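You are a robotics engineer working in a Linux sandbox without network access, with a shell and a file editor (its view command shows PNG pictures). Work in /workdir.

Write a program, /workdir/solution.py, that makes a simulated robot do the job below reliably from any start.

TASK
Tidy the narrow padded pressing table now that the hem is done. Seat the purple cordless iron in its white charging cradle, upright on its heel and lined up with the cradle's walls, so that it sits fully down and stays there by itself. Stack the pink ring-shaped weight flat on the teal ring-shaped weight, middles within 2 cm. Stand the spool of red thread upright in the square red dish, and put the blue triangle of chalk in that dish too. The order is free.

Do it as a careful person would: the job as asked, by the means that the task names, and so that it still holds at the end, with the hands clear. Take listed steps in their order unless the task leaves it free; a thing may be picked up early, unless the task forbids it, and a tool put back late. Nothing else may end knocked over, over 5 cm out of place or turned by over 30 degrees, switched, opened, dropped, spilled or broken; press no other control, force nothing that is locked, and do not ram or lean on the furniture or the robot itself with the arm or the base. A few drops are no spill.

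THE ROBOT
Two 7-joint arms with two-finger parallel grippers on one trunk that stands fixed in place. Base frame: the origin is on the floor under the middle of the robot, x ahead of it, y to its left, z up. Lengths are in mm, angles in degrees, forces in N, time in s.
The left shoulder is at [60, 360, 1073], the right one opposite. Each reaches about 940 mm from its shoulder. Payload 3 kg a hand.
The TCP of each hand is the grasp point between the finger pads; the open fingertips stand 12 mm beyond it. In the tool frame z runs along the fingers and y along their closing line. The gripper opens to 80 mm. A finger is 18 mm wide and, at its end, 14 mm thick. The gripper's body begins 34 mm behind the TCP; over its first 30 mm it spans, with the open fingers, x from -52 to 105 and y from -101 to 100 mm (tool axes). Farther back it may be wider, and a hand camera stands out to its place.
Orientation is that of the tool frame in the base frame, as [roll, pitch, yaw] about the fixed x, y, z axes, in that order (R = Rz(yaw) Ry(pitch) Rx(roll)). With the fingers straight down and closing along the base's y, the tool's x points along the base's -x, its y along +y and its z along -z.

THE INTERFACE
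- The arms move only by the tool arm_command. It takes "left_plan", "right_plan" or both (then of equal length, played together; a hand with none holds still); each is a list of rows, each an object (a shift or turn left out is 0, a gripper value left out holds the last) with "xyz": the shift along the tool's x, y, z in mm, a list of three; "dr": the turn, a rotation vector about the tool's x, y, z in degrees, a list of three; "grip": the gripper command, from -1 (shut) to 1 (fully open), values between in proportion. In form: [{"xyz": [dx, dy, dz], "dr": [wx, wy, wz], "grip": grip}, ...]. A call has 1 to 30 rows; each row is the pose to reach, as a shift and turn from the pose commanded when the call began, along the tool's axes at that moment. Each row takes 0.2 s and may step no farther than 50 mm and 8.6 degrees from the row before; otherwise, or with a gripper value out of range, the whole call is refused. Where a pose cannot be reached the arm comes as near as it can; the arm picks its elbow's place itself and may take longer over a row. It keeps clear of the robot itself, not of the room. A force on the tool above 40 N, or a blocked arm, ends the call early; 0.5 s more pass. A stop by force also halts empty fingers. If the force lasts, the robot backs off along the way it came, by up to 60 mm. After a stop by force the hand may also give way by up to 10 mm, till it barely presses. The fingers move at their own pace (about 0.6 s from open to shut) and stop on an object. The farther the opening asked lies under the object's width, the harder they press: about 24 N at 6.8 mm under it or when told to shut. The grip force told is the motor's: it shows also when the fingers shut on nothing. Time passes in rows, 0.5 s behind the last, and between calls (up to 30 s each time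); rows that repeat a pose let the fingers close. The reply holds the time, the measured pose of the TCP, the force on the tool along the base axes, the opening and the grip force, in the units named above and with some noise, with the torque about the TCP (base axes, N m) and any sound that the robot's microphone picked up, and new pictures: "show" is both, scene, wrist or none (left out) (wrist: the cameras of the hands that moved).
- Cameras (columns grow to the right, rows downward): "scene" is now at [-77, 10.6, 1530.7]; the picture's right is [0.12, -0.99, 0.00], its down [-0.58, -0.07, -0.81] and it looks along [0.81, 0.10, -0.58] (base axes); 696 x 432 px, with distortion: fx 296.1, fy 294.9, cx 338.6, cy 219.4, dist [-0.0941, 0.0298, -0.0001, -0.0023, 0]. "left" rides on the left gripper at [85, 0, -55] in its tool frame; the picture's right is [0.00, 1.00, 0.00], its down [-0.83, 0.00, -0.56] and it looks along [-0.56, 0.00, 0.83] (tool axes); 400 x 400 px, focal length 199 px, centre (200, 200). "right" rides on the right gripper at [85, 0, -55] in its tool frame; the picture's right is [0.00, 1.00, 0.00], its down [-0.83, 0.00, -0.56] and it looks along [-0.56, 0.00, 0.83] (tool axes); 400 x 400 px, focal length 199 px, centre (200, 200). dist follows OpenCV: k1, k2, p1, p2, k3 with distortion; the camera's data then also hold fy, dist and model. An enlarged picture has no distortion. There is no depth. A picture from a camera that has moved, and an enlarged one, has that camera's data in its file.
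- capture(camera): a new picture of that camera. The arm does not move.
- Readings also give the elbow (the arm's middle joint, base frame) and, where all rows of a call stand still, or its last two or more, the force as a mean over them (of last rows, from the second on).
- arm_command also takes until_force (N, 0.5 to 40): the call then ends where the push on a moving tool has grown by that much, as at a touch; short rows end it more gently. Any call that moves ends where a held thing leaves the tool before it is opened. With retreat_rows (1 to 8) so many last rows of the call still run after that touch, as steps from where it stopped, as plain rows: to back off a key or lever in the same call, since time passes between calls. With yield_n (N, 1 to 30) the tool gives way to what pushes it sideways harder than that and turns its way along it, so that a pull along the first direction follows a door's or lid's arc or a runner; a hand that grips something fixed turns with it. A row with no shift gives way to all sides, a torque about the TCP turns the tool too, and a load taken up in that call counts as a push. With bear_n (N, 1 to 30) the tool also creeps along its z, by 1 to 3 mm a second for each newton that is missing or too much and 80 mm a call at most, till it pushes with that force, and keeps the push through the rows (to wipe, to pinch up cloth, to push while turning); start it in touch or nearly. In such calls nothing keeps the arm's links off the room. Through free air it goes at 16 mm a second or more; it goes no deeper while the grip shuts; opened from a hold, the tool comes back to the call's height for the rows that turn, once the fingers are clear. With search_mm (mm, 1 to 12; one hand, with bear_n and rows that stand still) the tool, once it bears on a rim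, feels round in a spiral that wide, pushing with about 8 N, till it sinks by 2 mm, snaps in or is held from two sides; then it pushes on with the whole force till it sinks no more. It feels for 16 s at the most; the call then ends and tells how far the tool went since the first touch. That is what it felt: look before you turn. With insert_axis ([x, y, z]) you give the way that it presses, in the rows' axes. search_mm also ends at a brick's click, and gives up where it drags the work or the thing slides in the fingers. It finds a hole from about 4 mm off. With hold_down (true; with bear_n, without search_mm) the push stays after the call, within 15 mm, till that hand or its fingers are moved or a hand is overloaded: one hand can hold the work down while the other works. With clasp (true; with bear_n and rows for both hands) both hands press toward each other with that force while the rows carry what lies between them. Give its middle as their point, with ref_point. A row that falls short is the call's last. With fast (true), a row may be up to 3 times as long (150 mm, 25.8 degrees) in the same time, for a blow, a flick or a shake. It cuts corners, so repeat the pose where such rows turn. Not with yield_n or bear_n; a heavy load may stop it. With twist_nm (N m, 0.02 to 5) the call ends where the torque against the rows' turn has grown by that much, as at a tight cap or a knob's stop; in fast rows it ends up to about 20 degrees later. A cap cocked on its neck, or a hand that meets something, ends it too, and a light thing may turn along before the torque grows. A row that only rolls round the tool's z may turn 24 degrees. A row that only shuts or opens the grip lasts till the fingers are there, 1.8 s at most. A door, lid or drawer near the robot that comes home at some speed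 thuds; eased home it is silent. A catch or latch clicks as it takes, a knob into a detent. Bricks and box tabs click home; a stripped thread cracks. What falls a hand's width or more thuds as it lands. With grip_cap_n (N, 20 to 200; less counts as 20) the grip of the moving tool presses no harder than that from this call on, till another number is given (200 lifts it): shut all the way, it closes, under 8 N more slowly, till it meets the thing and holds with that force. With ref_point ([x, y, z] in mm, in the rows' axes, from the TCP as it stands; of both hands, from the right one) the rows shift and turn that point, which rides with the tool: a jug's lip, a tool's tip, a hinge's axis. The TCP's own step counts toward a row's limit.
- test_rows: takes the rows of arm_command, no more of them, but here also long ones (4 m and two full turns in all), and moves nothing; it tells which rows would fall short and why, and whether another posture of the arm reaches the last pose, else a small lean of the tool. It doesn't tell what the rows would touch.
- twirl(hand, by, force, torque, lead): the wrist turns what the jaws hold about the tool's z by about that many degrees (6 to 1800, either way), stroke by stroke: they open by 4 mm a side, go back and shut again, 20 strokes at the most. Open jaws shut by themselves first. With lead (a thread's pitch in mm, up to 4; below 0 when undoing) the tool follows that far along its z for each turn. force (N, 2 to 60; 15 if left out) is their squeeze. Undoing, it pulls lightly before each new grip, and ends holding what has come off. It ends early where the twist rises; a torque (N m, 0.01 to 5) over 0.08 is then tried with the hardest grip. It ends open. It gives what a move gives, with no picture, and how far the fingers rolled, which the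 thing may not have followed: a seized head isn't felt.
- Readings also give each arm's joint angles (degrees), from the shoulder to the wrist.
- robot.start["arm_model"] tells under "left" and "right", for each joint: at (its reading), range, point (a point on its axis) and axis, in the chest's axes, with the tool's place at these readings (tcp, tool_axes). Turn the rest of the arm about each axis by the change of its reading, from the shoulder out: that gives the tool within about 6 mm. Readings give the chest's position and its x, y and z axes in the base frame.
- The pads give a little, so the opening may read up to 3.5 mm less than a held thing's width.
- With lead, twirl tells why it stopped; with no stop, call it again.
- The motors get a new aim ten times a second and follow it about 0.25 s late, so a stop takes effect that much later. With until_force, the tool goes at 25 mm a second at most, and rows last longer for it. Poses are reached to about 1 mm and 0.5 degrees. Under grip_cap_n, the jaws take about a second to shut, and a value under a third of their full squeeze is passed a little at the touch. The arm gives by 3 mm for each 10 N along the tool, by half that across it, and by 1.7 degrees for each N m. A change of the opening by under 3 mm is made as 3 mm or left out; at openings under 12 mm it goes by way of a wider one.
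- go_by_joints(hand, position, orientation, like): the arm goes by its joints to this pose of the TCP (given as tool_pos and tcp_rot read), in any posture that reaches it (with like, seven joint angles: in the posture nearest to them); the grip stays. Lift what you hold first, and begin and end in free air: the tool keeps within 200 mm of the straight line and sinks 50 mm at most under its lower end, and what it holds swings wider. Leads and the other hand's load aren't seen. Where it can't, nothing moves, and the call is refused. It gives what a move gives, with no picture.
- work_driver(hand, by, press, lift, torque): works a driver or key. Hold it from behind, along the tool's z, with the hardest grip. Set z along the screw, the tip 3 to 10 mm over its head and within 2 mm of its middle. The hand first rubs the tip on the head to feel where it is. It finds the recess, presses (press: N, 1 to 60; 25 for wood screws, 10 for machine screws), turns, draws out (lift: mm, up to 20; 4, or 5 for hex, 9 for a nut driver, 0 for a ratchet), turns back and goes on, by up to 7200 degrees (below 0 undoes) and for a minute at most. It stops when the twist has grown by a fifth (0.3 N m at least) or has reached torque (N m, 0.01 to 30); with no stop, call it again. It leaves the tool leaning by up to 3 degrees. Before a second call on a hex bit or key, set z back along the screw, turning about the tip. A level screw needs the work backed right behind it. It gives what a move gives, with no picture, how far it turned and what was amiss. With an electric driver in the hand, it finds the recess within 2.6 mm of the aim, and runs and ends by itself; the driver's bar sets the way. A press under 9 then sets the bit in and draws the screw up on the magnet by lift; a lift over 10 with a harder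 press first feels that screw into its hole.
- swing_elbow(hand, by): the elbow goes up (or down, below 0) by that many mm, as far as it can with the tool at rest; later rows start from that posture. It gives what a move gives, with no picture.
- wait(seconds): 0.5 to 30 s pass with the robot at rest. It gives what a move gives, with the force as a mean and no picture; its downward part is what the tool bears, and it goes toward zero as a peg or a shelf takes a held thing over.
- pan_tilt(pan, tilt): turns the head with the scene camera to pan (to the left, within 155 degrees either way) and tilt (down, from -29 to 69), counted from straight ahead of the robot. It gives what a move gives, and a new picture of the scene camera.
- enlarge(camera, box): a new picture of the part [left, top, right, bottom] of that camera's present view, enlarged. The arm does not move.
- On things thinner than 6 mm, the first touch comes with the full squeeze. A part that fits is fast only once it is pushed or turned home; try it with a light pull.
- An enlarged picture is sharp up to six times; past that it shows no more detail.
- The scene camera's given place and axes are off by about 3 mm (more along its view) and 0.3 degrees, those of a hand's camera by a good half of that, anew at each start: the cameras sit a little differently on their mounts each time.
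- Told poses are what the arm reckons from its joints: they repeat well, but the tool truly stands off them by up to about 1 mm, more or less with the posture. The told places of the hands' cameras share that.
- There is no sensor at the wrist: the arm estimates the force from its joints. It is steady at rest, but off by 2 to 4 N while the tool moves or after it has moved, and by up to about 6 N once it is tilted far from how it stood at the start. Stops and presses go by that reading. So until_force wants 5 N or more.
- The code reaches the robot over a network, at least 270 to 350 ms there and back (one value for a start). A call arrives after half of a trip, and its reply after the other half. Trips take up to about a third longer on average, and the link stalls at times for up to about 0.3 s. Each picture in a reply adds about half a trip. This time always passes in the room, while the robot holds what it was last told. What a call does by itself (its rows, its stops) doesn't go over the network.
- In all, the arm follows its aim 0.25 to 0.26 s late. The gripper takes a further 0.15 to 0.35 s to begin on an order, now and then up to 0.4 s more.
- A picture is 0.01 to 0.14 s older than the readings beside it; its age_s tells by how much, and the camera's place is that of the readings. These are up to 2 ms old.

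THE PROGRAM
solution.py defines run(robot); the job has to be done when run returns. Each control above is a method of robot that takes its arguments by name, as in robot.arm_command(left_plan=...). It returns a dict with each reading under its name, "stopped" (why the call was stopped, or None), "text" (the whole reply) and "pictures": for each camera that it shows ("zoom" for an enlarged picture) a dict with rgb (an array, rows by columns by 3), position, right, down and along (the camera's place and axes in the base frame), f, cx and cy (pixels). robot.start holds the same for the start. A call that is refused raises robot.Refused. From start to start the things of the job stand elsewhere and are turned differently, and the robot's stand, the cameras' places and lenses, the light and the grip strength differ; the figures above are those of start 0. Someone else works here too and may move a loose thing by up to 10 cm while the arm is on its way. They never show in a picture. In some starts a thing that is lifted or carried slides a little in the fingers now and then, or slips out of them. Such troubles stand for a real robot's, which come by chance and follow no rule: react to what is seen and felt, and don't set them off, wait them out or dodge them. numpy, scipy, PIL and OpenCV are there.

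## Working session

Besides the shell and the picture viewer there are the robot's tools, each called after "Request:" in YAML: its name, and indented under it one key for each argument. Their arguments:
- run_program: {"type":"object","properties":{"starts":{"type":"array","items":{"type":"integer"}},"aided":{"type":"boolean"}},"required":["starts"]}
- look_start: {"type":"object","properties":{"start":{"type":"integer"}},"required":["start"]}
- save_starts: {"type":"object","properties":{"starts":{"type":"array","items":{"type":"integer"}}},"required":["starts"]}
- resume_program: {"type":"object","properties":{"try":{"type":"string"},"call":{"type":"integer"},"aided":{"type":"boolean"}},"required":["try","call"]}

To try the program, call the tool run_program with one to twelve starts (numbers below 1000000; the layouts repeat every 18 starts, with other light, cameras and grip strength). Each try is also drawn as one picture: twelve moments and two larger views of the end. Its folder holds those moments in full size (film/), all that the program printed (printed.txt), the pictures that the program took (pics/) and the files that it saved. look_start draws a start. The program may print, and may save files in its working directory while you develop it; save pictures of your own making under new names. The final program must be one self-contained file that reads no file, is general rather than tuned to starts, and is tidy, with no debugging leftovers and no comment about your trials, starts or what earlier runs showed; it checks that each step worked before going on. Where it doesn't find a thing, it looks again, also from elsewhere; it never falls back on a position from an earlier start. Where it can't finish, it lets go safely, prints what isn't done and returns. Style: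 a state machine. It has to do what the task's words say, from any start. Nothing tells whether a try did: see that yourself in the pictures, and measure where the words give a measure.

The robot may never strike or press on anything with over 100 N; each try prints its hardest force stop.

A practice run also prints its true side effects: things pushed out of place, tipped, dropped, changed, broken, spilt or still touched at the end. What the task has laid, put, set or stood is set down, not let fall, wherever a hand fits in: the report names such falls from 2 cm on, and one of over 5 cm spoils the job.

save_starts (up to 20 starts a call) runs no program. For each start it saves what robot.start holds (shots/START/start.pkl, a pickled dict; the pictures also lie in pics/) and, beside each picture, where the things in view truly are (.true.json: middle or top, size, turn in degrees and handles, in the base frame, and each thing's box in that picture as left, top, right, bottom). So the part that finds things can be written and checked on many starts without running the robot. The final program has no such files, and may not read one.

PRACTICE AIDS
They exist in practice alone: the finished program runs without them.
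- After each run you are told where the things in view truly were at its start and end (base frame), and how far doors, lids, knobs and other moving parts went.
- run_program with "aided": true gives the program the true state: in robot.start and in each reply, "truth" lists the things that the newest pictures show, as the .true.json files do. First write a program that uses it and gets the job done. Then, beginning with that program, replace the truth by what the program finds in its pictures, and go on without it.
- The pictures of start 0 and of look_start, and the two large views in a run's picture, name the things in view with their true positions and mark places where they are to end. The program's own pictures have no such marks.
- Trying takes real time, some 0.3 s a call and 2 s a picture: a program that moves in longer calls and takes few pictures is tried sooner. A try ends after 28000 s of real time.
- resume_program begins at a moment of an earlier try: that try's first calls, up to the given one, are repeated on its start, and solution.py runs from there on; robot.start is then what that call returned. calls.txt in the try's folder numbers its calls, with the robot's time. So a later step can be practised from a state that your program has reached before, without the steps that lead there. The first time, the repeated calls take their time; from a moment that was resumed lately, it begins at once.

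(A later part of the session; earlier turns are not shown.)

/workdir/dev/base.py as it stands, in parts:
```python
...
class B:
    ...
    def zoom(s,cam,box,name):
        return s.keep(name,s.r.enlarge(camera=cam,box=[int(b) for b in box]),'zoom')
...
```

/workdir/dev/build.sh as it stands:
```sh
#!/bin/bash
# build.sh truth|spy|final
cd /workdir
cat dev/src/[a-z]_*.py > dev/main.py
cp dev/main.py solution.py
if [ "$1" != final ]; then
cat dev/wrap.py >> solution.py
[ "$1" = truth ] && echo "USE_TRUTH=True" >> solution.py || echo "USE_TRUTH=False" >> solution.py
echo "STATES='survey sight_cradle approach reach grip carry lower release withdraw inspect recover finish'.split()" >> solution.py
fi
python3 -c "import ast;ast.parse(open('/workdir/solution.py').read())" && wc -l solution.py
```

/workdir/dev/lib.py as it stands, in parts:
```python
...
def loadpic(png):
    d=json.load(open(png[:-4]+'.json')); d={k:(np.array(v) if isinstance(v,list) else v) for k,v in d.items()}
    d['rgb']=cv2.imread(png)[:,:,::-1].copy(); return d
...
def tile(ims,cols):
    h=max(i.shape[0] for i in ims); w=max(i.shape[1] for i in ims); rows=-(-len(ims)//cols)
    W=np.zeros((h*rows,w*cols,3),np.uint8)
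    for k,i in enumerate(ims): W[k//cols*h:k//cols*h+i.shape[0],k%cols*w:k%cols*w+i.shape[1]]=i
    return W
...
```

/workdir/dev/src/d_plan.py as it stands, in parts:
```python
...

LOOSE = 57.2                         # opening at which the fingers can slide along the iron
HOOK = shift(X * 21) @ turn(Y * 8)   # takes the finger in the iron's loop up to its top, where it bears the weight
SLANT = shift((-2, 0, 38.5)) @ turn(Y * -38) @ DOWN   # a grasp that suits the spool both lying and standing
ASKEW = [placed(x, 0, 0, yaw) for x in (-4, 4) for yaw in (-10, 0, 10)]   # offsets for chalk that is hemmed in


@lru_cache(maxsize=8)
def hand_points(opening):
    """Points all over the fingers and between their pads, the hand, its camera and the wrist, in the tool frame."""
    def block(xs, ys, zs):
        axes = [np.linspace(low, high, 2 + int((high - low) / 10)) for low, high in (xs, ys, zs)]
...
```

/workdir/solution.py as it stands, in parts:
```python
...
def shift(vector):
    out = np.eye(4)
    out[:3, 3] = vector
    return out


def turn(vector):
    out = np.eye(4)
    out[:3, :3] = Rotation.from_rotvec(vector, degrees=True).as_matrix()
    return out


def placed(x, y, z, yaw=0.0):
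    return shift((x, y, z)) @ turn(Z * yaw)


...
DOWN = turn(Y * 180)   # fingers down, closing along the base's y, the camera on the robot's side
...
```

```bash
cd /workdir/dev; python3 - <<'E'
import re
p='/workdir/dev/src/d_plan.py'; s=open(p).read()
a=s.index('HOOK = '); b=s.index('\n\n\n@lru_cache')
s=s[:a]+'''LOOSE = 57.2                         # opening at which the fingers can slide along the iron
HOOK = shift(X * 21) @ turn(Y * 8)   # takes the finger in the iron's loop up to its top, where it bears the weight
SLANT = shift((-2, 0, 38.5)) @ turn(Y * -38) @ DOWN   # a grasp that suits the spool both lying and standing
ASKEW = [placed(x, 0, 0, yaw) for x in (-4, 4) for yaw in (-10, 0, 10)]   # offsets for chalk that is hemmed in'''+s[b:]
open(p,'w').write(s)
E
cd /workdir; dev/build.sh final; diff dev/final_v2.py solution.py; echo "long lines: $(awk 'length>120' solution.py | wc -l)"; grep -n -i -E "open\(|truth|pickle|imwrite|imread|debug|trial|sleep|_Spy|ONLY=" solution.py; tail -4 solution.py; python3 -c "import solution; print('imports')"; rm -rf __pycache__
```

```text
1210 solution.py
643a644
> LOOSE = 57.2                         # opening at which the fingers can slide along the iron
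646c647
< LOOSE = 57.2                         # opening at which the fingers can slide along the iron
---
> ASKEW = [placed(x, 0, 0, yaw) for x in (-4, 4) for yaw in (-10, 0, 10)]   # offsets for chalk that is hemmed in
986c987,990
<         self.grasp = best(grasps(step.thing, pose), rating)
---
>         options = grasps(step.thing, pose)
>         if step.thing == 'chalk' and max(map(rating, options)) == -np.inf:
>             options = [grasp @ offset for grasp in options for offset in ASKEW]
>         self.grasp = best(options, rating)
long lines: 0


def run(robot):
    Job(robot).run()
imports
```

Request:
run_program:
  starts: [330,331,332,333,334,335,336,337,338,339,340,341]

```text
start 330: the program ran to its end; ended at 249 s after 134 calls; force stops 0; side effects: none; picture: runs/036_start330/film.png
truly, at the start (base frame, mm): cordless iron middle [551.0, -21.0, 1022.0], turned -87.0 degrees; iron charging base top [746.0, 91.0, 927.0], turned -87.0 degrees; pattern weight middle [430.0, 152.0, 904.0], turned -153.0 degrees; pattern weight middle [616.0, 90.0, 904.0], turned 36.0 degrees; thread spool middle [471.0, 40.0, 923.0], turned -76.0 degrees; red sorting dish middle [289.0, 23.0, 909.0], turned 68.0 degrees; tailors chalk middle [270.0, 151.0, 901.0], turned -144.0 degrees; door magnet middle [790.0, -359.0, 1240.0], turned -87.0 degrees; cordless iron heat dial middle [552.0, -36.0, 982.0], turned to 0.0 degrees (shut 0.0, open 180.0); iron charging base middle [746.0, 91.0, 919.0], turned -87.0 degrees
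truly, at the end (base frame, mm): cordless iron middle [746.0, 87.0, 1052.0], turned -88.0 degrees; iron charging base top [746.0, 91.0, 927.0], turned -87.0 degrees; pattern weight middle [615.0, 89.0, 918.0], turned -157.0 degrees; pattern weight middle [616.0, 90.0, 904.0], turned 36.0 degrees; thread spool middle [267.0, 15.0, 927.0], turned -59.0 degrees; red sorting dish middle [289.0, 23.0, 909.0], turned 68.0 degrees; tailors chalk middle [298.0, 19.0, 905.0], turned 159.0 degrees; door magnet middle [790.0, -359.0, 1240.0], turned -87.0 degrees
truly, parts that move: cordless iron heat dial turns from 0 (shut) to 180 (open) degrees: 0 at the start, 0 to 0 on the way, 0 at the end; left leaf's pull-out prop slides from 0 (shut) to 160 (open) mm: 0 at the start, 0 to 0 on the way, 0 at the end; right leaf's pull-out prop slides from 0 (shut) to 160 (open) mm: 0 at the start, 0 to 0 on the way, 0 at the end; left table leaf turns from 0 (shut) to 90 (open) degrees: -0 at the start, -0 to -0 on the way, -0 at the end; treadle top right drawer slides from 0 (shut) to 240 (open) mm: 0 at the start, 0 to 0 on the way, 0 at the end; right table leaf turns from 0 (shut) to 90 (open) degrees: -0 at the start, -0 to -0 on the way, -0 at the end
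carry: no good hold on the spool (opening 0 mm)
All done.

start 331: the program ran to its end; ended at 230 s after 112 calls; force stops 0; side effects: none; picture: runs/036_start331/film.png
truly, at the start (base frame, mm): cordless iron middle [546.0, -78.0, 1022.0], turned -87.0 degrees; iron charging base top [740.0, 35.0, 927.0], turned -87.0 degrees; pattern weight middle [410.0, -17.0, 904.0], turned -25.0 degrees; pattern weight middle [599.0, 101.0, 904.0], turned -43.0 degrees; thread spool middle [448.0, -126.0, 923.0], turned -170.0 degrees; red sorting dish middle [289.0, -22.0, 909.0], turned 28.0 degrees; tailors chalk middle [264.0, 72.0, 901.0], turned -178.0 degrees; door magnet middle [786.0, -415.0, 1240.0], turned -87.0 degrees; cordless iron heat dial middle [546.0, -93.0, 982.0], turned to 0.0 degrees (shut 0.0, open 180.0)
truly, at the end (base frame, mm): cordless iron middle [739.0, 32.0, 1052.0], turned -89.0 degrees; iron charging base top [740.0, 35.0, 927.0], turned -87.0 degrees; pattern weight middle [595.0, 101.0, 918.0], turned -45.0 degrees; pattern weight middle [599.0, 101.0, 904.0], turned -43.0 degrees; thread spool middle [298.0, 3.0, 927.0], turned 178.0 degrees; red sorting dish middle [289.0, -22.0, 909.0], turned 28.0 degrees; tailors chalk middle [278.0, -34.0, 905.0], turned 148.0 degrees; door magnet middle [786.0, -415.0, 1240.0], turned -87.0 degrees; thimble middle [278.0, -129.0, 909.0], turned -87.0 degrees
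truly, parts that move: cordless iron heat dial turns from 0 (shut) to 180 (open) degrees: 0 at the start, 0 to 0 on the way, 0 at the end; left leaf's pull-out prop slides from 0 (shut) to 160 (open) mm: 0 at the start, 0 to 0 on the way, 0 at the end; right leaf's pull-out prop slides from 0 (shut) to 160 (open) mm: 0 at the start, 0 to 0 on the way, 0 at the end; left table leaf turns from 0 (shut) to 90 (open) degrees: -0 at the start, -0 to -0 on the way, -0 at the end; treadle top right drawer slides from 0 (shut) to 240 (open) mm: 0 at the start, 0 to 0 on the way, 0 at the end
All done.

start 332: the program ran to its end; ended at 220 s after 109 calls; force stops 0; side effects: none; picture: runs/036_start332/film.png
truly, at the start (base frame, mm): cordless iron middle [577.0, -24.0, 1022.0], turned -87.0 degrees; iron charging base top [772.0, 89.0, 927.0], turned -87.0 degrees; pattern weight middle [408.0, 135.0, 904.0], turned 90.0 degrees; pattern weight middle [618.0, 118.0, 904.0], turned 62.0 degrees; thread spool middle [458.0, 17.0, 923.0], turned 16.0 degrees; red sorting dish middle [334.0, 28.0, 909.0], turned -87.0 degrees; tailors chalk middle [328.0, 140.0, 901.0], turned -99.0 degrees; door magnet middle [817.0, -361.0, 1240.0], turned -87.0 degrees; cordless iron heat dial middle [578.0, -39.0, 982.0], turned to 0.0 degrees (shut 0.0, open 180.0); iron charging base middle [772.0, 89.0, 919.0], turned -87.0 degrees
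truly, at the end (base frame, mm): cordless iron middle [771.0, 86.0, 1052.0], turned -88.0 degrees; iron charging base top [772.0, 89.0, 927.0], turned -87.0 degrees; pattern weight middle [617.0, 119.0, 918.0], turned 80.0 degrees; pattern weight middle [618.0, 118.0, 904.0], turned 62.0 degrees; thread spool middle [350.0, 45.0, 927.0], turned 18.0 degrees; red sorting dish middle [335.0, 27.0, 909.0], turned -87.0 degrees; tailors chalk middle [326.0, 19.0, 905.0], turned -117.0 degrees; door magnet middle [817.0, -361.0, 1240.0], turned -87.0 degrees
truly, parts that move: cordless iron heat dial turns from 0 (shut) to 180 (open) degrees: 0 at the start, 0 to 0 on the way, 0 at the end; left leaf's pull-out prop slides from 0 (shut) to 160 (open) mm: 0 at the start, 0 to 0 on the way, 0 at the end; right leaf's pull-out prop slides from 0 (shut) to 160 (open) mm: 0 at the start, 0 to 0 on the way, 0 at the end; left table leaf turns from 0 (shut) to 90 (open) degrees: -0 at the start, -0 to -0 on the way, -0 at the end; treadle top right drawer slides from 0 (shut) to 240 (open) mm: 0 at the start, 0 to 0 on the way, 0 at the end; right table leaf turns from 0 (shut) to 90 (open) degrees: -0 at the start, -0 to -0 on the way, -0 at the end
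All done.

start 333: the program ran to its end; ended at 245 s after 118 calls; force stops 0; side effects: none; picture: runs/036_start333/film.png
truly, at the start (base frame, mm): cordless iron middle [605.0, -37.0, 1022.0], turned -86.0 degrees; iron charging base top [797.0, 81.0, 927.0], turned -86.0 degrees; pattern weight middle [484.0, 48.0, 904.0], turned 58.0 degrees; pattern weight middle [653.0, 75.0, 904.0], turned -101.0 degrees; thread spool middle [420.0, -88.0, 923.0], turned 169.0 degrees; red sorting dish middle [361.0, 7.0, 909.0], turned -86.0 degrees; tailors chalk middle [392.0, 138.0, 901.0], turned 97.0 degrees; cordless iron heat dial middle [606.0, -52.0, 982.0], turned to 0.0 degrees (shut 0.0, open 180.0); thimble middle [339.0, -95.0, 909.0], turned -86.0 degrees
truly, at the end (base frame, mm): cordless iron middle [796.0, 78.0, 1052.0], turned -87.0 degrees; iron charging base top [797.0, 81.0, 927.0], turned -86.0 degrees; pattern weight middle [651.0, 75.0, 918.0], turned 78.0 degrees; pattern weight middle [653.0, 75.0, 904.0], turned -101.0 degrees; thread spool middle [378.0, 25.0, 927.0], turned -178.0 degrees; red sorting dish middle [361.0, 7.0, 909.0], turned -86.0 degrees; tailors chalk middle [346.0, 0.0, 905.0], turned 124.0 degrees; door magnet middle [855.0, -368.0, 1240.0], turned -86.0 degrees; thimble middle [339.0, -95.0, 909.0], turned -86.0 degrees
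truly, parts that move: cordless iron heat dial turns from 0 (shut) to 180 (open) degrees: 0 at the start, 0 to 0 on the way, 0 at the end; left leaf's pull-out prop slides from 0 (shut) to 160 (open) mm: 0 at the start, 0 to 0 on the way, 0 at the end; right leaf's pull-out prop slides from 0 (shut) to 160 (open) mm: 0 at the start, 0 to 0 on the way, 0 at the end; left table leaf turns from 0 (shut) to 90 (open) degrees: -0 at the start, -0 to -0 on the way, -0 at the end; treadle top right drawer slides from 0 (shut) to 240 (open) mm: 0 at the start, 0 to 0 on the way, 0 at the end; right table leaf turns from 0 (shut) to 90 (open) degrees: -0 at the start, -0 to -0 on the way, -0 at the end
All done.

start 334: the program ran to its end; ended at 258 s after 124 calls; force stops 0; side effects: none; picture: runs/036_start334/film.png
truly, at the start (base frame, mm): cordless iron middle [588.0, -18.0, 1022.0], turned -85.0 degrees; iron charging base top [779.0, 102.0, 927.0], turned -85.0 degrees; pattern weight middle [457.0, 115.0, 904.0], turned -85.0 degrees; pattern weight middle [548.0, 94.0, 904.0], turned 166.0 degrees; thread spool middle [462.0, 30.0, 923.0], turned -33.0 degrees; red sorting dish middle [344.0, 26.0, 909.0], turned -85.0 degrees; tailors chalk middle [354.0, 148.0, 901.0], turned 23.0 degrees; cordless iron heat dial middle [589.0, -32.0, 982.0], turned to 0.0 degrees (shut 0.0, open 180.0); thimble middle [322.0, -77.0, 909.0], turned -85.0 degrees
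truly, at the end (base frame, mm): cordless iron middle [777.0, 100.0, 1052.0], turned -86.0 degrees; iron charging base top [779.0, 102.0, 927.0], turned -85.0 degrees; pattern weight middle [547.0, 93.0, 918.0], turned -85.0 degrees; pattern weight middle [548.0, 94.0, 904.0], turned 166.0 degrees; thread spool middle [360.0, 44.0, 927.0], turned -46.0 degrees; red sorting dish middle [344.0, 26.0, 909.0], turned -85.0 degrees; tailors chalk middle [331.0, 23.0, 905.0], turned 4.0 degrees; door magnet middle [839.0, -347.0, 1240.0], turned -85.0 degrees
truly, parts that move: cordless iron heat dial turns from 0 (shut) to 180 (open) degrees: 0 at the start, 0 to 0 on the way, 0 at the end; left leaf's pull-out prop slides from 0 (shut) to 160 (open) mm: 0 at the start, 0 to 0 on the way, 0 at the end; right leaf's pull-out prop slides from 0 (shut) to 160 (open) mm: 0 at the start, 0 to 0 on the way, 0 at the end; left table leaf turns from 0 (shut) to 90 (open) degrees: -0 at the start, -0 to -0 on the way, -0 at the end; treadle top right drawer slides from 0 (shut) to 240 (open) mm: 0 at the start, 0 to 0 on the way, 0 at the end; right table leaf turns from 0 (shut) to 90 (open) degrees: -0 at the start, -0 to -0 on the way, -0 at the end
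carry: no good hold on the spool (opening 0 mm)
All done.

start 335: the program ran to its end; ended at 245 s after 123 calls; force stops 0; side effects: none; picture: runs/036_start335/film.png
truly, at the start (base frame, mm): cordless iron middle [545.0, -9.0, 1022.0], turned -83.0 degrees; iron charging base top [732.0, 117.0, 927.0], turned -83.0 degrees; pattern weight middle [436.0, 73.0, 904.0], turned -174.0 degrees; pattern weight middle [547.0, 162.0, 904.0], turned -55.0 degrees; thread spool middle [448.0, -51.0, 923.0], turned 160.0 degrees; red sorting dish middle [343.0, 41.0, 909.0], turned -173.0 degrees; tailors chalk middle [352.0, 149.0, 901.0], turned -19.0 degrees; door magnet middle [807.0, -330.0, 1240.0], turned -83.0 degrees; cordless iron heat dial middle [547.0, -24.0, 982.0], turned to 0.0 degrees (shut 0.0, open 180.0); iron charging base middle [732.0, 117.0, 919.0], turned -83.0 degrees
truly, at the end (base frame, mm): cordless iron middle [732.0, 113.0, 1052.0], turned -84.0 degrees; iron charging base top [732.0, 117.0, 927.0], turned -83.0 degrees; pattern weight middle [546.0, 161.0, 918.0], turned 138.0 degrees; pattern weight middle [547.0, 162.0, 904.0], turned -55.0 degrees; thread spool middle [361.0, 60.0, 927.0], turned 155.0 degrees; red sorting dish middle [343.0, 41.0, 909.0], turned -173.0 degrees; tailors chalk middle [333.0, 40.0, 905.0], turned 5.0 degrees; door magnet middle [807.0, -330.0, 1240.0], turned -83.0 degrees
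truly, parts that move: cordless iron heat dial turns from 0 (shut) to 180 (open) degrees: 0 at the start, 0 to 0 on the way, 0 at the end; left leaf's pull-out prop slides from 0 (shut) to 160 (open) mm: 0 at the start, 0 to 0 on the way, 0 at the end; right leaf's pull-out prop slides from 0 (shut) to 160 (open) mm: 0 at the start, 0 to 0 on the way, 0 at the end; left locker left door turns from 0 (shut) to 100 (open) degrees: 0 at the start, 0 to 0 on the way, 0 at the end; right table leaf turns from 0 (shut) to 90 (open) degrees: -0 at the start, -0 to -0 on the way, -0 at the end; left table leaf turns from 0 (shut) to 90 (open) degrees: -0 at the start, -0 to -0 on the way, -0 at the end; treadle top right drawer slides from 0 (shut) to 240 (open) mm: 0 at the start, 0 to 0 on the way, 0 at the end
lower: no good hold on the chalk (opening 27 mm)
All done.

start 336: the program ran to its end; ended at 242 s after 117 calls; force stops 0; side effects: none; picture: runs/036_start336/film.png
truly, at the start (base frame, mm): cordless iron middle [550.0, -78.0, 1022.0], turned -94.0 degrees; iron charging base top [758.0, 10.0, 927.0], turned -94.0 degrees; pattern weight middle [429.0, 84.0, 904.0], turned -179.0 degrees; pattern weight middle [529.0, 33.0, 904.0], turned 19.0 degrees; thread spool middle [472.0, -44.0, 923.0], turned 73.0 degrees; red sorting dish middle [316.0, 3.0, 909.0], turned -94.0 degrees; tailors chalk middle [426.0, 7.0, 901.0], turned 84.0 degrees; cordless iron heat dial middle [549.0, -93.0, 982.0], turned to 0.0 degrees (shut 0.0, open 180.0); door magnet middle [747.0, -442.0, 1240.0], turned -94.0 degrees; iron charging base middle [758.0, 10.0, 919.0], turned -94.0 degrees; thimble middle [278.0, -95.0, 909.0], turned -94.0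 degrees
truly, at the end (base frame, mm): cordless iron middle [755.0, 5.0, 1052.0], turned -95.0 degrees; iron charging base top [758.0, 10.0, 927.0], turned -94.0 degrees; pattern weight middle [530.0, 32.0, 918.0], turned -179.0 degrees; pattern weight middle [529.0, 33.0, 904.0], turned 19.0 degrees; thread spool middle [294.0, -14.0, 927.0], turned 56.0 degrees; red sorting dish middle [316.0, 2.0, 909.0], turned -94.0 degrees; tailors chalk middle [323.0, 4.0, 905.0], turned 56.0 degrees
truly, parts that move: cordless iron heat dial turns from 0 (shut) to 180 (open) degrees: 0 at the start, 0 to 0 on the way, 0 at the end; left leaf's pull-out prop slides from 0 (shut) to 160 (open) mm: 0 at the start, 0 to 0 on the way, 0 at the end; right leaf's pull-out prop slides from 0 (shut) to 160 (open) mm: 0 at the start, 0 to 0 on the way, 0 at the end; left table leaf turns from 0 (shut) to 90 (open) degrees: -0 at the start, -0 to -0 on the way, -0 at the end; treadle top right drawer slides from 0 (shut) to 240 (open) mm: 0 at the start, 0 to 0 on the way, 0 at the end; right table leaf turns from 0 (shut) to 90 (open) degrees: -0 at the start, -0 to -0 on the way, -0 at the end
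All done.

start 337: the program ran to its end; ended at 228 s after 115 calls; force stops 0; side effects: none; picture: runs/036_start337/film.png
truly, at the start (base frame, mm): cordless iron middle [565.0, -133.0, 1022.0], turned -94.0 degrees; iron charging base top [772.0, -43.0, 927.0], turned -94.0 degrees; pattern weight middle [477.0, 28.0, 904.0], turned -87.0 degrees; pattern weight middle [612.0, 28.0, 904.0], turned 170.0 degrees; thread spool middle [464.0, -131.0, 923.0], turned -28.0 degrees; red sorting dish middle [330.0, -55.0, 909.0], turned -94.0 degrees; tailors chalk middle [489.0, -54.0, 901.0], turned -86.0 degrees; cordless iron heat dial middle [565.0, -148.0, 982.0], turned to 0.0 degrees (shut 0.0, open 180.0); iron charging base middle [772.0, -43.0, 919.0], turned -94.0 degrees; thimble middle [294.0, -153.0, 909.0], turned -94.0 degrees
truly, at the end (base frame, mm): cordless iron middle [771.0, -47.0, 1052.0], turned -95.0 degrees; iron charging base top [772.0, -43.0, 927.0], turned -94.0 degrees; pattern weight middle [612.0, 27.0, 918.0], turned -86.0 degrees; pattern weight middle [612.0, 28.0, 904.0], turned 170.0 degrees; thread spool middle [310.0, -38.0, 927.0], turned -31.0 degrees; red sorting dish middle [330.0, -55.0, 909.0], turned -94.0 degrees; tailors chalk middle [342.0, -62.0, 905.0], turned -124.0 degrees; thimble middle [294.0, -153.0, 909.0], turned -94.0 degrees
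truly, parts that move: cordless iron heat dial turns from 0 (shut) to 180 (open) degrees: 0 at the start, 0 to 0 on the way, 0 at the end; left leaf's pull-out prop slides from 0 (shut) to 160 (open) mm: 0 at the start, 0 to 0 on the way, 0 at the end; right leaf's pull-out prop slides from 0 (shut) to 160 (open) mm: 0 at the start, 0 to 0 on the way, 0 at the end; left table leaf turns from 0 (shut) to 90 (open) degrees: -0 at the start, -0 to -0 on the way, -0 at the end; right table leaf turns from 0 (shut) to 90 (open) degrees: -0 at the start, -0 to -0 on the way, -0 at the end; treadle top right drawer slides from 0 (shut) to 240 (open) mm: 0 at the start, 0 to 0 on the way, 0 at the end
All done.

start 338: the program ran to its end; ended at 232 s after 112 calls; force stops 0; side effects: none; picture: runs/036_start338/film.png
truly, at the start (base frame, mm): cordless iron middle [571.0, -88.0, 1022.0], turned -93.0 degrees; iron charging base top [776.0, 4.0, 927.0], turned -93.0 degrees; pattern weight middle [495.0, 79.0, 904.0], turned -174.0 degrees; pattern weight middle [652.0, 84.0, 904.0], turned -36.0 degrees; thread spool middle [435.0, -64.0, 923.0], turned 53.0 degrees; red sorting dish middle [342.0, -17.0, 909.0], turned -155.0 degrees; tailors chalk middle [343.0, 88.0, 901.0], turned -93.0 degrees; cordless iron heat dial middle [570.0, -103.0, 982.0], turned to 0.0 degrees (shut 0.0, open 180.0); door magnet middle [775.0, -449.0, 1240.0], turned -93.0 degrees; thimble middle [299.0, -110.0, 909.0], turned -93.0 degrees; iron charging base middle [776.0, 4.0, 919.0], turned -93.0 degrees
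truly, at the end (base frame, mm): cordless iron middle [775.0, 3.0, 1052.0], turned -94.0 degrees; iron charging base top [776.0, 4.0, 927.0], turned -93.0 degrees; pattern weight middle [653.0, 83.0, 918.0], turned -174.0 degrees; pattern weight middle [652.0, 84.0, 904.0], turned -36.0 degrees; thread spool middle [333.0, -42.0, 927.0], turned 49.0 degrees; red sorting dish middle [342.0, -17.0, 909.0], turned -155.0 degrees; tailors chalk middle [351.0, -6.0, 905.0], turned -36.0 degrees; door magnet middle [775.0, -449.0, 1240.0], turned -93.0 degrees; thimble middle [299.0, -110.0, 909.0], turned -93.0 degrees
truly, parts that move: cordless iron heat dial turns from 0 (shut) to 180 (open) degrees: 0 at the start, 0 to 0 on the way, 0 at the end; left leaf's pull-out prop slides from 0 (shut) to 160 (open) mm: 0 at the start, 0 to 0 on the way, 0 at the end; right leaf's pull-out prop slides from 0 (shut) to 160 (open) mm: 0 at the start, 0 to 0 on the way, 0 at the end; left table leaf turns from 0 (shut) to 90 (open) degrees: -0 at the start, -0 to -0 on the way, -0 at the end; treadle top right drawer slides from 0 (shut) to 240 (open) mm: 0 at the start, 0 to 0 on the way, 0 at the end
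All done.

start 339: the program ran to its end; ended at 216 s after 109 calls; force stops 0; side effects: none; picture: runs/036_start339/film.png
truly, at the start (base frame, mm): cordless iron middle [672.0, -93.0, 1022.0], turned -91.0 degrees; iron charging base top [874.0, 7.0, 927.0], turned -91.0 degrees; pattern weight middle [590.0, 56.0, 904.0], turned 169.0 degrees; pattern weight middle [747.0, 58.0, 904.0], turned 116.0 degrees; thread spool middle [436.0, -128.0, 923.0], turned 88.0 degrees; red sorting dish middle [433.0, -26.0, 909.0], turned -91.0 degrees; tailors chalk middle [465.0, 99.0, 901.0], turned 92.0 degrees; cordless iron heat dial middle [672.0, -108.0, 982.0], turned to 0.0 degrees (shut 0.0, open 180.0); thimble middle [402.0, -126.0, 909.0], turned -91.0 degrees; iron charging base middle [874.0, 7.0, 919.0], turned -91.0 degrees; door magnet middle [891.0, -445.0, 1240.0], turned -91.0 degrees
truly, at the end (base frame, mm): cordless iron middle [872.0, 4.0, 1052.0], turned -91.0 degrees; iron charging base top [874.0, 8.0, 927.0], turned -91.0 degrees; pattern weight middle [746.0, 59.0, 918.0], turned 169.0 degrees; pattern weight middle [747.0, 58.0, 904.0], turned 116.0 degrees; thread spool middle [451.0, -46.0, 927.0], turned 87.0 degrees; red sorting dish middle [434.0, -27.0, 909.0], turned -91.0 degrees; tailors chalk middle [428.0, -11.0, 905.0], turned 29.0 degrees; thimble middle [402.0, -126.0, 909.0], turned -91.0 degrees
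truly, parts that move: cordless iron heat dial turns from 0 (shut) to 180 (open) degrees: 0 at the start, 0 to 0 on the way, 0 at the end; left leaf's pull-out prop slides from 0 (shut) to 160 (open) mm: 0 at the start, 0 to 0 on the way, 0 at the end; right leaf's pull-out prop slides from 0 (shut) to 160 (open) mm: 0 at the start, 0 to 0 on the way, 0 at the end; left table leaf turns from 0 (shut) to 90 (open) degrees: -0 at the start, -0 to -0 on the way, -0 at the end; treadle top right drawer slides from 0 (shut) to 240 (open) mm: 0 at the start, 0 to 0 on the way, 0 at the end; right table leaf turns from 0 (shut) to 90 (open) degrees: -0 at the start, -0 to -0 on the way, -0 at the end
All done.

start 340: the program ran to its end; ended at 234 s after 109 calls; force stops 0; side effects: none; picture: runs/036_start340/film.png
truly, at the start (base frame, mm): cordless iron middle [570.0, -3.0, 1022.0], turned -86.0 degrees; iron charging base top [762.0, 114.0, 927.0], turned -86.0 degrees; pattern weight middle [468.0, 132.0, 904.0], turned -14.0 degrees; pattern weight middle [580.0, 117.0, 904.0], turned -21.0 degrees; thread spool middle [483.0, 11.0, 923.0], turned -86.0 degrees; red sorting dish middle [326.0, 43.0, 909.0], turned -86.0 degrees; tailors chalk middle [316.0, 125.0, 901.0], turned -14.0 degrees; cordless iron heat dial middle [571.0, -18.0, 982.0], turned to 0.0 degrees (shut 0.0, open 180.0); left locker left door middle [825.0, -356.0, 825.0], turned to 0.0 degrees (shut 0.0, open 100.0); thimble middle [303.0, -59.0, 909.0], turned -86.0 degrees
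truly, at the end (base frame, mm): cordless iron middle [763.0, 108.0, 1052.0], turned -86.0 degrees; iron charging base top [762.0, 113.0, 927.0], turned -86.0 degrees; pattern weight middle [581.0, 117.0, 918.0], turned -14.0 degrees; pattern weight middle [580.0, 117.0, 904.0], turned -21.0 degrees; thread spool middle [343.0, 62.0, 927.0], turned -82.0 degrees; red sorting dish middle [326.0, 43.0, 909.0], turned -86.0 degrees; tailors chalk middle [318.0, 37.0, 905.0], turned -114.0 degrees; door magnet middle [818.0, -335.0, 1240.0], turned -86.0 degrees
truly, parts that move: cordless iron heat dial turns from 0 (shut) to 180 (open) degrees: 0 at the start, 0 to 0 on the way, 0 at the end; left locker left door turns from 0 (shut) to 100 (open) degrees: 0 at the start, 0 to 0 on the way, 0 at the end; left leaf's pull-out prop slides from 0 (shut) to 160 (open) mm: 0 at the start, 0 to 0 on the way, 0 at the end; right leaf's pull-out prop slides from 0 (shut) to 160 (open) mm: 0 at the start, 0 to 0 on the way, 0 at the end; left table leaf turns from 0 (shut) to 90 (open) degrees: -0 at the start, -0 to -0 on the way, -0 at the end; treadle top right drawer slides from 0 (shut) to 240 (open) mm: 0 at the start, 0 to 0 on the way, 0 at the end; right table leaf turns from 0 (shut) to 90 (open) degrees: -0 at the start, -0 to -0 on the way, -0 at the end
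All done.

start 341: the program ran to its end; ended at 239 s after 117 calls; force stops 0; side effects: none; picture: runs/036_start341/film.png
truly, at the start (base frame, mm): cordless iron middle [621.0, -80.0, 1022.0], turned -87.0 degrees; iron charging base top [816.0, 33.0, 927.0], turned -87.0 degrees; pattern weight middle [565.0, 53.0, 904.0], turned 72.0 degrees; pattern weight middle [677.0, 69.0, 904.0], turned -98.0 degrees; thread spool middle [537.0, -60.0, 923.0], turned -9.0 degrees; red sorting dish middle [378.0, -29.0, 909.0], turned -87.0 degrees; tailors chalk middle [341.0, 94.0, 901.0], turned -69.0 degrees; cordless iron heat dial middle [622.0, -95.0, 982.0], turned to 0.0 degrees (shut 0.0, open 180.0); thimble middle [353.0, -130.0, 909.0], turned -87.0 degrees
truly, at the end (base frame, mm): cordless iron middle [815.0, 29.0, 1052.0], turned -88.0 degrees; iron charging base top [816.0, 33.0, 927.0], turned -87.0 degrees; pattern weight middle [679.0, 70.0, 918.0], turned 68.0 degrees; pattern weight middle [677.0, 69.0, 904.0], turned -98.0 degrees; thread spool middle [395.0, -11.0, 927.0], turned -6.0 degrees; red sorting dish middle [378.0, -29.0, 909.0], turned -87.0 degrees; tailors chalk middle [369.0, -34.0, 905.0], turned -116.0 degrees; thimble middle [353.0, -130.0, 909.0], turned -87.0 degrees; door magnet middle [862.0, -417.0, 1240.0], turned -87.0 degrees
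truly, parts that move: cordless iron heat dial turns from 0 (shut) to 180 (open) degrees: 0 at the start, 0 to 0 on the way, 0 at the end; left leaf's pull-out prop slides from 0 (shut) to 160 (open) mm: 0 at the start, 0 to 0 on the way, 0 at the end; right leaf's pull-out prop slides from 0 (shut) to 160 (open) mm: 0 at the start, 0 to 0 on the way, 0 at the end; left table leaf turns from 0 (shut) to 90 (open) degrees: -0 at the start, -0 to -0 on the way, -0 at the end; treadle top right drawer slides from 0 (shut) to 240 (open) mm: 0 at the start, 0 to 0 on the way, 0 at the end; right table leaf turns from 0 (shut) to 90 (open) degrees: -0 at the start, -0 to -0 on the way, -0 at the end
All done.
```

```bash
cd /workdir; cmp solution.py runs/036_start341/solution.py && echo same; wc -l solution.py; ls runs | tail -15; for s in 330 334 335; do echo "== $s"; cat runs/036_start$s/printed.txt; ls runs/036_start$s; done; cat dev/z.py
```

```text
same
1210 solution.py
035_start14
035_start4
035_start7
036_start330
036_start331
036_start332
036_start333
036_start334
036_start335
036_start336
036_start337
036_start338
036_start339
036_start340
036_start341
== 330
carry: no good hold on the spool (opening 0 mm)
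All done.
calls.txt
film
film.png
pics
printed.txt
solution.py
== 334
carry: no good hold on the spool (opening 0 mm)
All done.
calls.txt
film
film.png
pics
printed.txt
solution.py
== 335
lower: no good hold on the chalk (opening 27 mm)
All done.
calls.txt
film
film.png
pics
printed.txt
solution.py
exec(open('/workdir/dev/lib.py').read())
ims=[]
for run in sys.argv[1:]:
    for f in sorted(glob.glob(f'/workdir/runs/{run}/pics/*zoom.png')):
        p=loadpic(f)
        if p['position'][2]>1450:
            v=View(p); px=v.pixels(np.array([(x,y,TABLE) for x in (300,900) for y in (-160,190)])); a=px.min(0).astype(int).clip(0); b=px.max(0).astype(int)
            im=cv2.resize(p['rgb'][a[1]:b[1],a[0]:b[0],::-1],(260,280)); cv2.putText(im,run[-3:]+' '+f[-12:-9],(4,16),0,0.55,(0,255,255),2); ims.append(im)
cv2.imwrite('/tmp/m.png',tile(ims,5)); print(len(ims))
```

```bash
cd /workdir; for s in 330 334 335; do echo "== $s"; ls runs/036_start$s/pics | tr '\n' ' '; echo; cut -c1-170 runs/036_start$s/calls.txt | head -150 | wc -l; done
cd dev; cat > z2.py <<'E'
exec(open('/workdir/dev/lib.py').read())
ims=[]
for run in sys.argv[1:]:
    for f in sorted(glob.glob(f'/workdir/runs/{run}/pics/*zoom.png')):
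        p=loadpic(f)
        if p['position'][2]>1450:
            im=p['rgb'][:,:,::-1]; im=cv2.resize(im,(480,300)).copy(); cv2.putText(im,run[-3:]+' '+f[-12:-9],(4,16),0,0.55,(0,255,255),2); ims.append(im)
cv2.imwrite('/tmp/m.png',tile(ims,4)); print(len(ims))
E
OMP_NUM_THREADS=1 python3 z2.py 036_start330 036_start334 036_start335
```

```text
== 330
000_left.json 000_left.png 000_right.json 000_right.png 000_scene.json 000_scene.png 004_scene.json 004_scene.png 005_zoom.json 005_zoom.png 011_zoom.json 011_zoom.png 012_zoom.json 012_zoom.png 016_right.json 016_right.png 020_zoom.json 020_zoom.png 023_zoom.json 023_zoom.png 025_zoom.json 025_zoom.png 030_zoom.json 030_zoom.png 032_zoom.json 032_zoom.png 035_zoom.json 035_zoom.png 038_zoom.json 038_zoom.png 042_zoom.json 042_zoom.png 050_right.json 050_right.png 056_zoom.json 056_zoom.png 060_right.json 060_right.png 064_right.json 064_right.png 066_right.json 066_right.png 069_right.json 069_right.png 071_right.json 071_right.png 074_right.json 074_right.png 076_right.json 076_right.png 080_right.json 080_right.png 083_right.json 083_right.png 086_zoom.json 086_zoom.png 089_right.json 089_right.png 093_right.json 093_right.png 095_right.json 095_right.png 098_right.json 098_right.png 100_right.json 100_right.png 103_right.json 103_right.png 105_right.json 105_right.png 108_right.json 108_right.png 111_right.json 111_right.png 114_right.json 114_right.png 116_right.json 116_right.png 120_right.json 120_right.png 122_right.json 122_right.png 124_right.json 124_right.png 128_right.json 128_right.png 130_right.json 130_right.png 135_right.json 135_right.png 138_zoom.json 138_zoom.png 140_left.json 140_left.png 143_left.json 143_left.png 146_left.json 146_left.png 148_left.json 148_left.png 150_left.json 150_left.png 152_left.json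 152_left.png 154_left.json 154_left.png 158_left.json 158_left.png 161_left.json 161_left.png 164_zoom.json 164_zoom.png 
134
== 334
000_left.json 000_left.png 000_right.json 000_right.png 000_scene.json 000_scene.png 003_scene.json 003_scene.png 004_zoom.json 004_zoom.png 010_zoom.json 010_zoom.png 011_zoom.json 011_zoom.png 015_right.json 015_right.png 019_zoom.json 019_zoom.png 022_zoom.json 022_zoom.png 024_zoom.json 024_zoom.png 029_zoom.json 029_zoom.png 032_zoom.json 032_zoom.png 034_zoom.json 034_zoom.png 037_zoom.json 037_zoom.png 041_zoom.json 041_zoom.png 049_right.json 049_right.png 055_zoom.json 055_zoom.png 059_right.json 059_right.png 063_right.json 063_right.png 065_right.json 065_right.png 068_right.json 068_right.png 070_right.json 070_right.png 072_right.json 072_right.png 077_right.json 077_right.png 080_right.json 080_right.png 083_zoom.json 083_zoom.png 086_right.json 086_right.png 090_right.json 090_right.png 093_right.json 093_right.png 095_right.json 095_right.png 101_right.json 101_right.png 103_zoom.json 103_zoom.png 107_right.json 107_right.png 110_right.json 110_right.png 113_right.json 113_right.png 115_right.json 115_right.png 117_right.json 117_right.png 119_right.json 119_right.png 123_right.json 123_right.png 126_right.json 126_right.png 129_zoom.json 129_zoom.png 131_left.json 131_left.png 135_left.json 135_left.png 137_left.json 137_left.png 139_left.json 139_left.png 142_left.json 142_left.png 144_left.json 144_left.png 147_left.json 147_left.png 151_left.json 151_left.png 153_zoom.json 153_zoom.png 
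124
== 335
000_left.json 000_left.png 000_right.json 000_right.png 000_scene.json 000_scene.png 003_scene.json 003_scene.png 004_zoom.json 004_zoom.png 010_zoom.json 010_zoom.png 011_zoom.json 011_zoom.png 015_right.json 015_right.png 019_zoom.json 019_zoom.png 022_zoom.json 022_zoom.png 024_zoom.json 024_zoom.png 029_zoom.json 029_zoom.png 032_zoom.json 032_zoom.png 034_zoom.json 034_zoom.png 037_zoom.json 037_zoom.png 039_zoom.json 039_zoom.png 041_zoom.json 041_zoom.png 046_zoom.json 046_zoom.png 054_right.json 054_right.png 060_zoom.json 060_zoom.png 064_right.json 064_right.png 068_right.json 068_right.png 070_right.json 070_right.png 073_right.json 073_right.png 075_right.json 075_right.png 077_right.json 077_right.png 085_right.json 085_right.png 088_zoom.json 088_zoom.png 091_right.json 091_right.png 095_right.json 095_right.png 099_right.json 099_right.png 102_right.json 102_right.png 105_right.json 105_right.png 107_right.json 107_right.png 109_right.json 109_right.png 111_right.json 111_right.png 114_right.json 114_right.png 116_right.json 116_right.png 120_right.json 120_right.png 123_right.json 123_right.png 126_zoom.json 126_zoom.png 128_left.json 128_left.png 131_left.json 131_left.png 134_left.json 134_left.png 136_left.json 136_left.png 138_left.json 138_left.png 141_left.json 141_left.png 143_left.json 143_left.png 146_left.json 146_left.png 150_left.json 150_left.png 152_zoom.json 152_zoom.png 
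123
16
```

View /tmp/m.png

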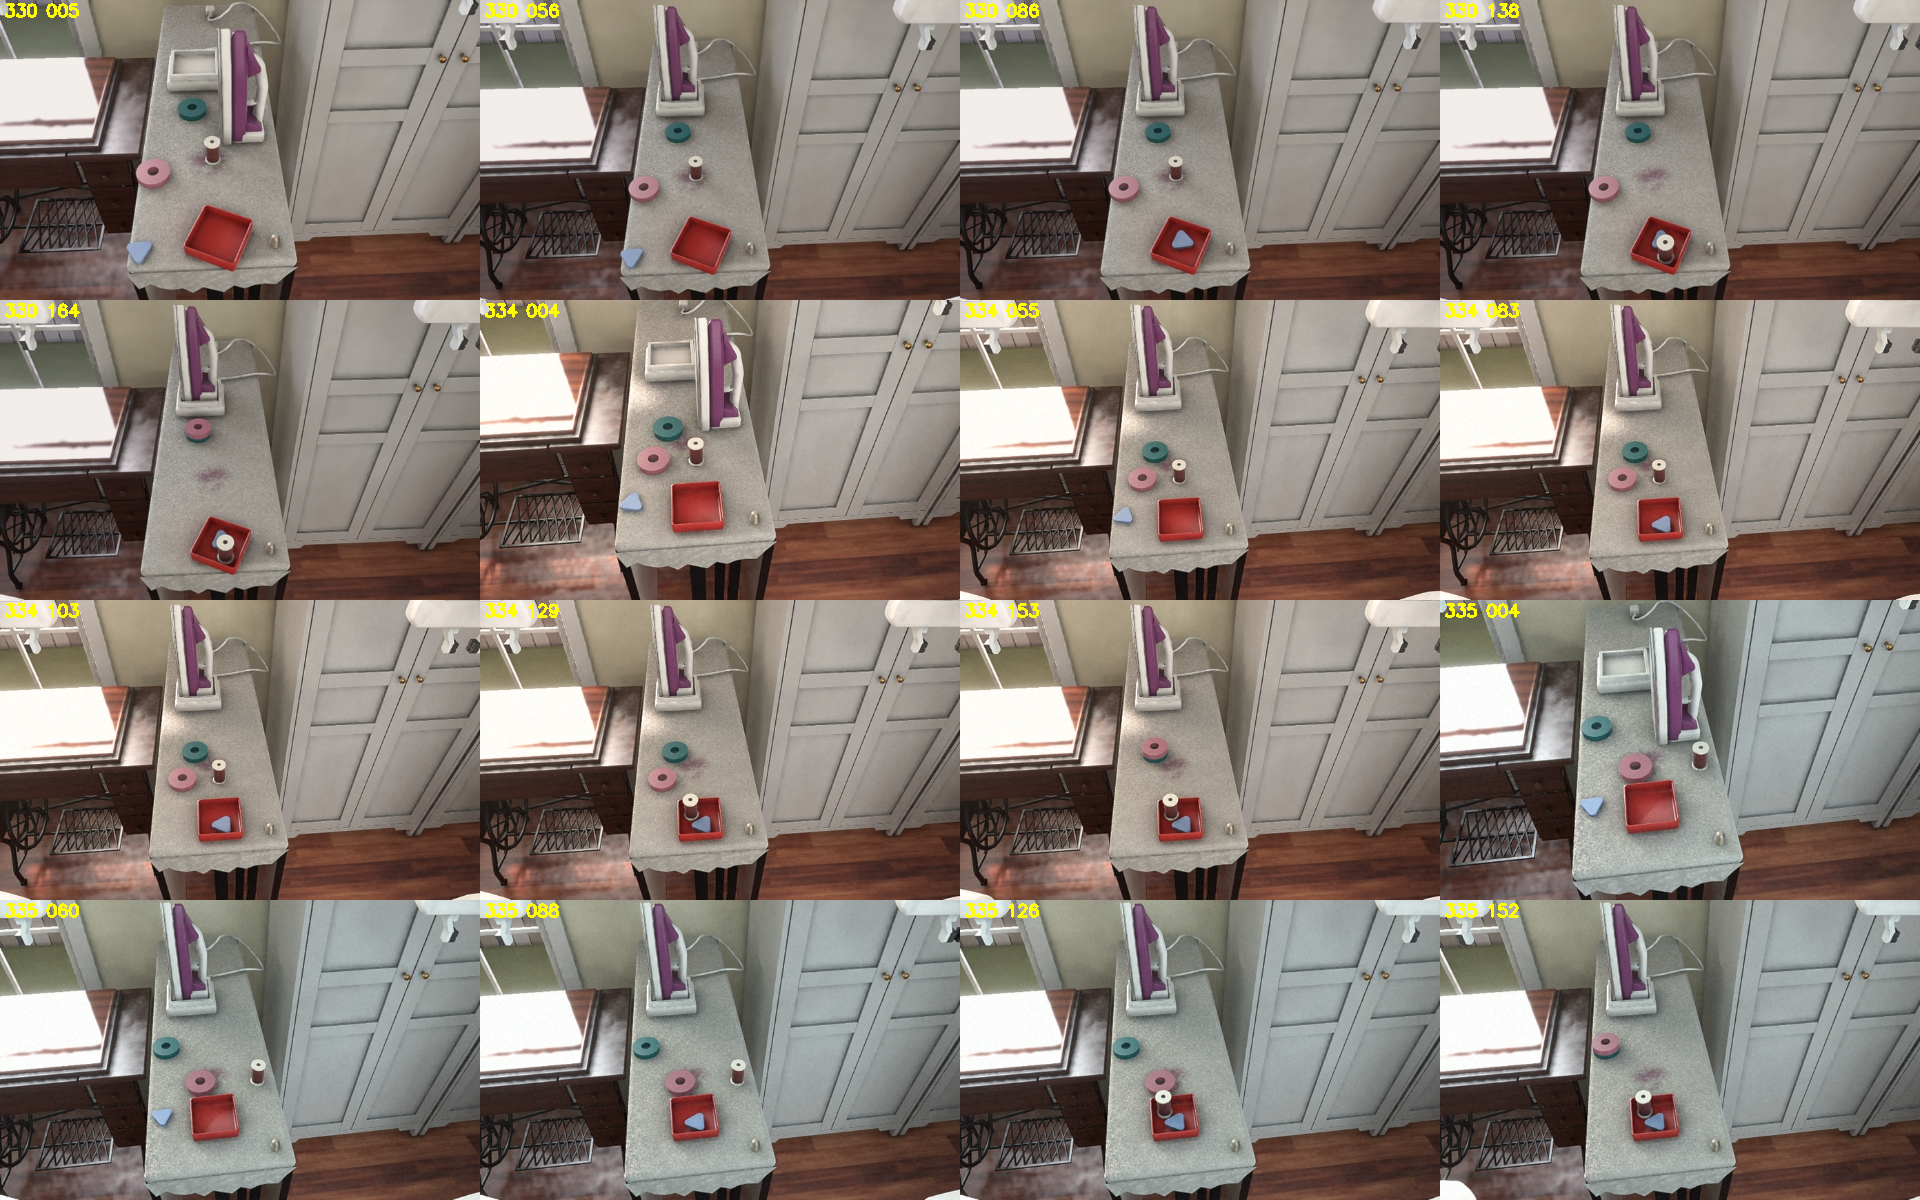

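```bash
cd /workdir/dev; cat > z3.py <<'E'
exec(open('/workdir/dev/lib.py').read())
ims=[]
for run,lo,hi in (('036_start330',93,135),('036_start335',70,85)):
    for f in sorted(glob.glob(f'/workdir/runs/{run}/pics/*right.png')):
        n=int(f.split('/')[-1][:3])
        if lo<=n<=hi:
            im=cv2.resize(cv2.imread(f),(300,300)); cv2.putText(im,run[-3:]+' %d'%n,(4,16),0,0.55,(0,255,255),2); ims.append(im)
cv2.imwrite('/tmp/m.png',tile(ims,6)); print(len(ims))
E
OMP_NUM_THREADS=1 python3 z3.py; sed -n 56,76p ../runs/036_start335/calls.txt | cut -c1-220; echo; sed -n 72,114p ../runs/036_start330/calls.txt | cut -c1-200
```

```text
21
56 118.9 s capture
57 120.8 s arm_command
58 121.2 s capture
59 124.1 s arm_command
60 124.5 s capture
61 126.0 s arm_command
62 130.5 s arm_command
63 131.9 s arm_command
64 133.8 s arm_command
65 136.3 s arm_command
66 136.6 s capture
67 142.3 s arm_command
68 142.8 s enlarge
69 146.9 s arm_command
70 149.2 s arm_command
71 149.6 s capture
72 151.2 s arm_command
73 155.1 s arm_command
74 155.5 s capture
75 157.7 s arm_command
76 159.3 s arm_command

72 150.5 s capture
73 154.0 s arm_command
74 154.3 s capture
75 156.6 s arm_command
76 156.8 s capture
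77 159.3 s arm_command
78 159.6 s capture
79 163.2 s arm_command
80 163.5 s capture
81 166.0 s arm_command
82 166.3 s capture
83 167.8 s arm_command
84 170.6 s arm_command
85 171.0 s capture
86 172.5 s arm_command
87 172.8 s capture
88 174.8 s arm_command
89 177.7 s arm_command
90 178.0 s capture
91 179.4 s arm_command
92 179.8 s capture
93 181.7 s arm_command
94 184.6 s arm_command
95 184.9 s capture
96 186.4 s arm_command
97 186.7 s capture
98 188.6 s arm_command
99 188.9 s capture
100 190.4 s arm_command
101 193.4 s arm_command
102 193.8 s capture
103 195.3 s arm_command
104 195.6 s capture
105 197.9 s arm_command
106 199.4 s arm_command
107 201.2 s arm_command
108 202.4 s arm_command
109 202.7 s capture
110 207.9 s arm_command
111 208.3 s enlarge
112 211.9 s arm_command
113 212.3 s capture
114 213.7 s arm_command
```

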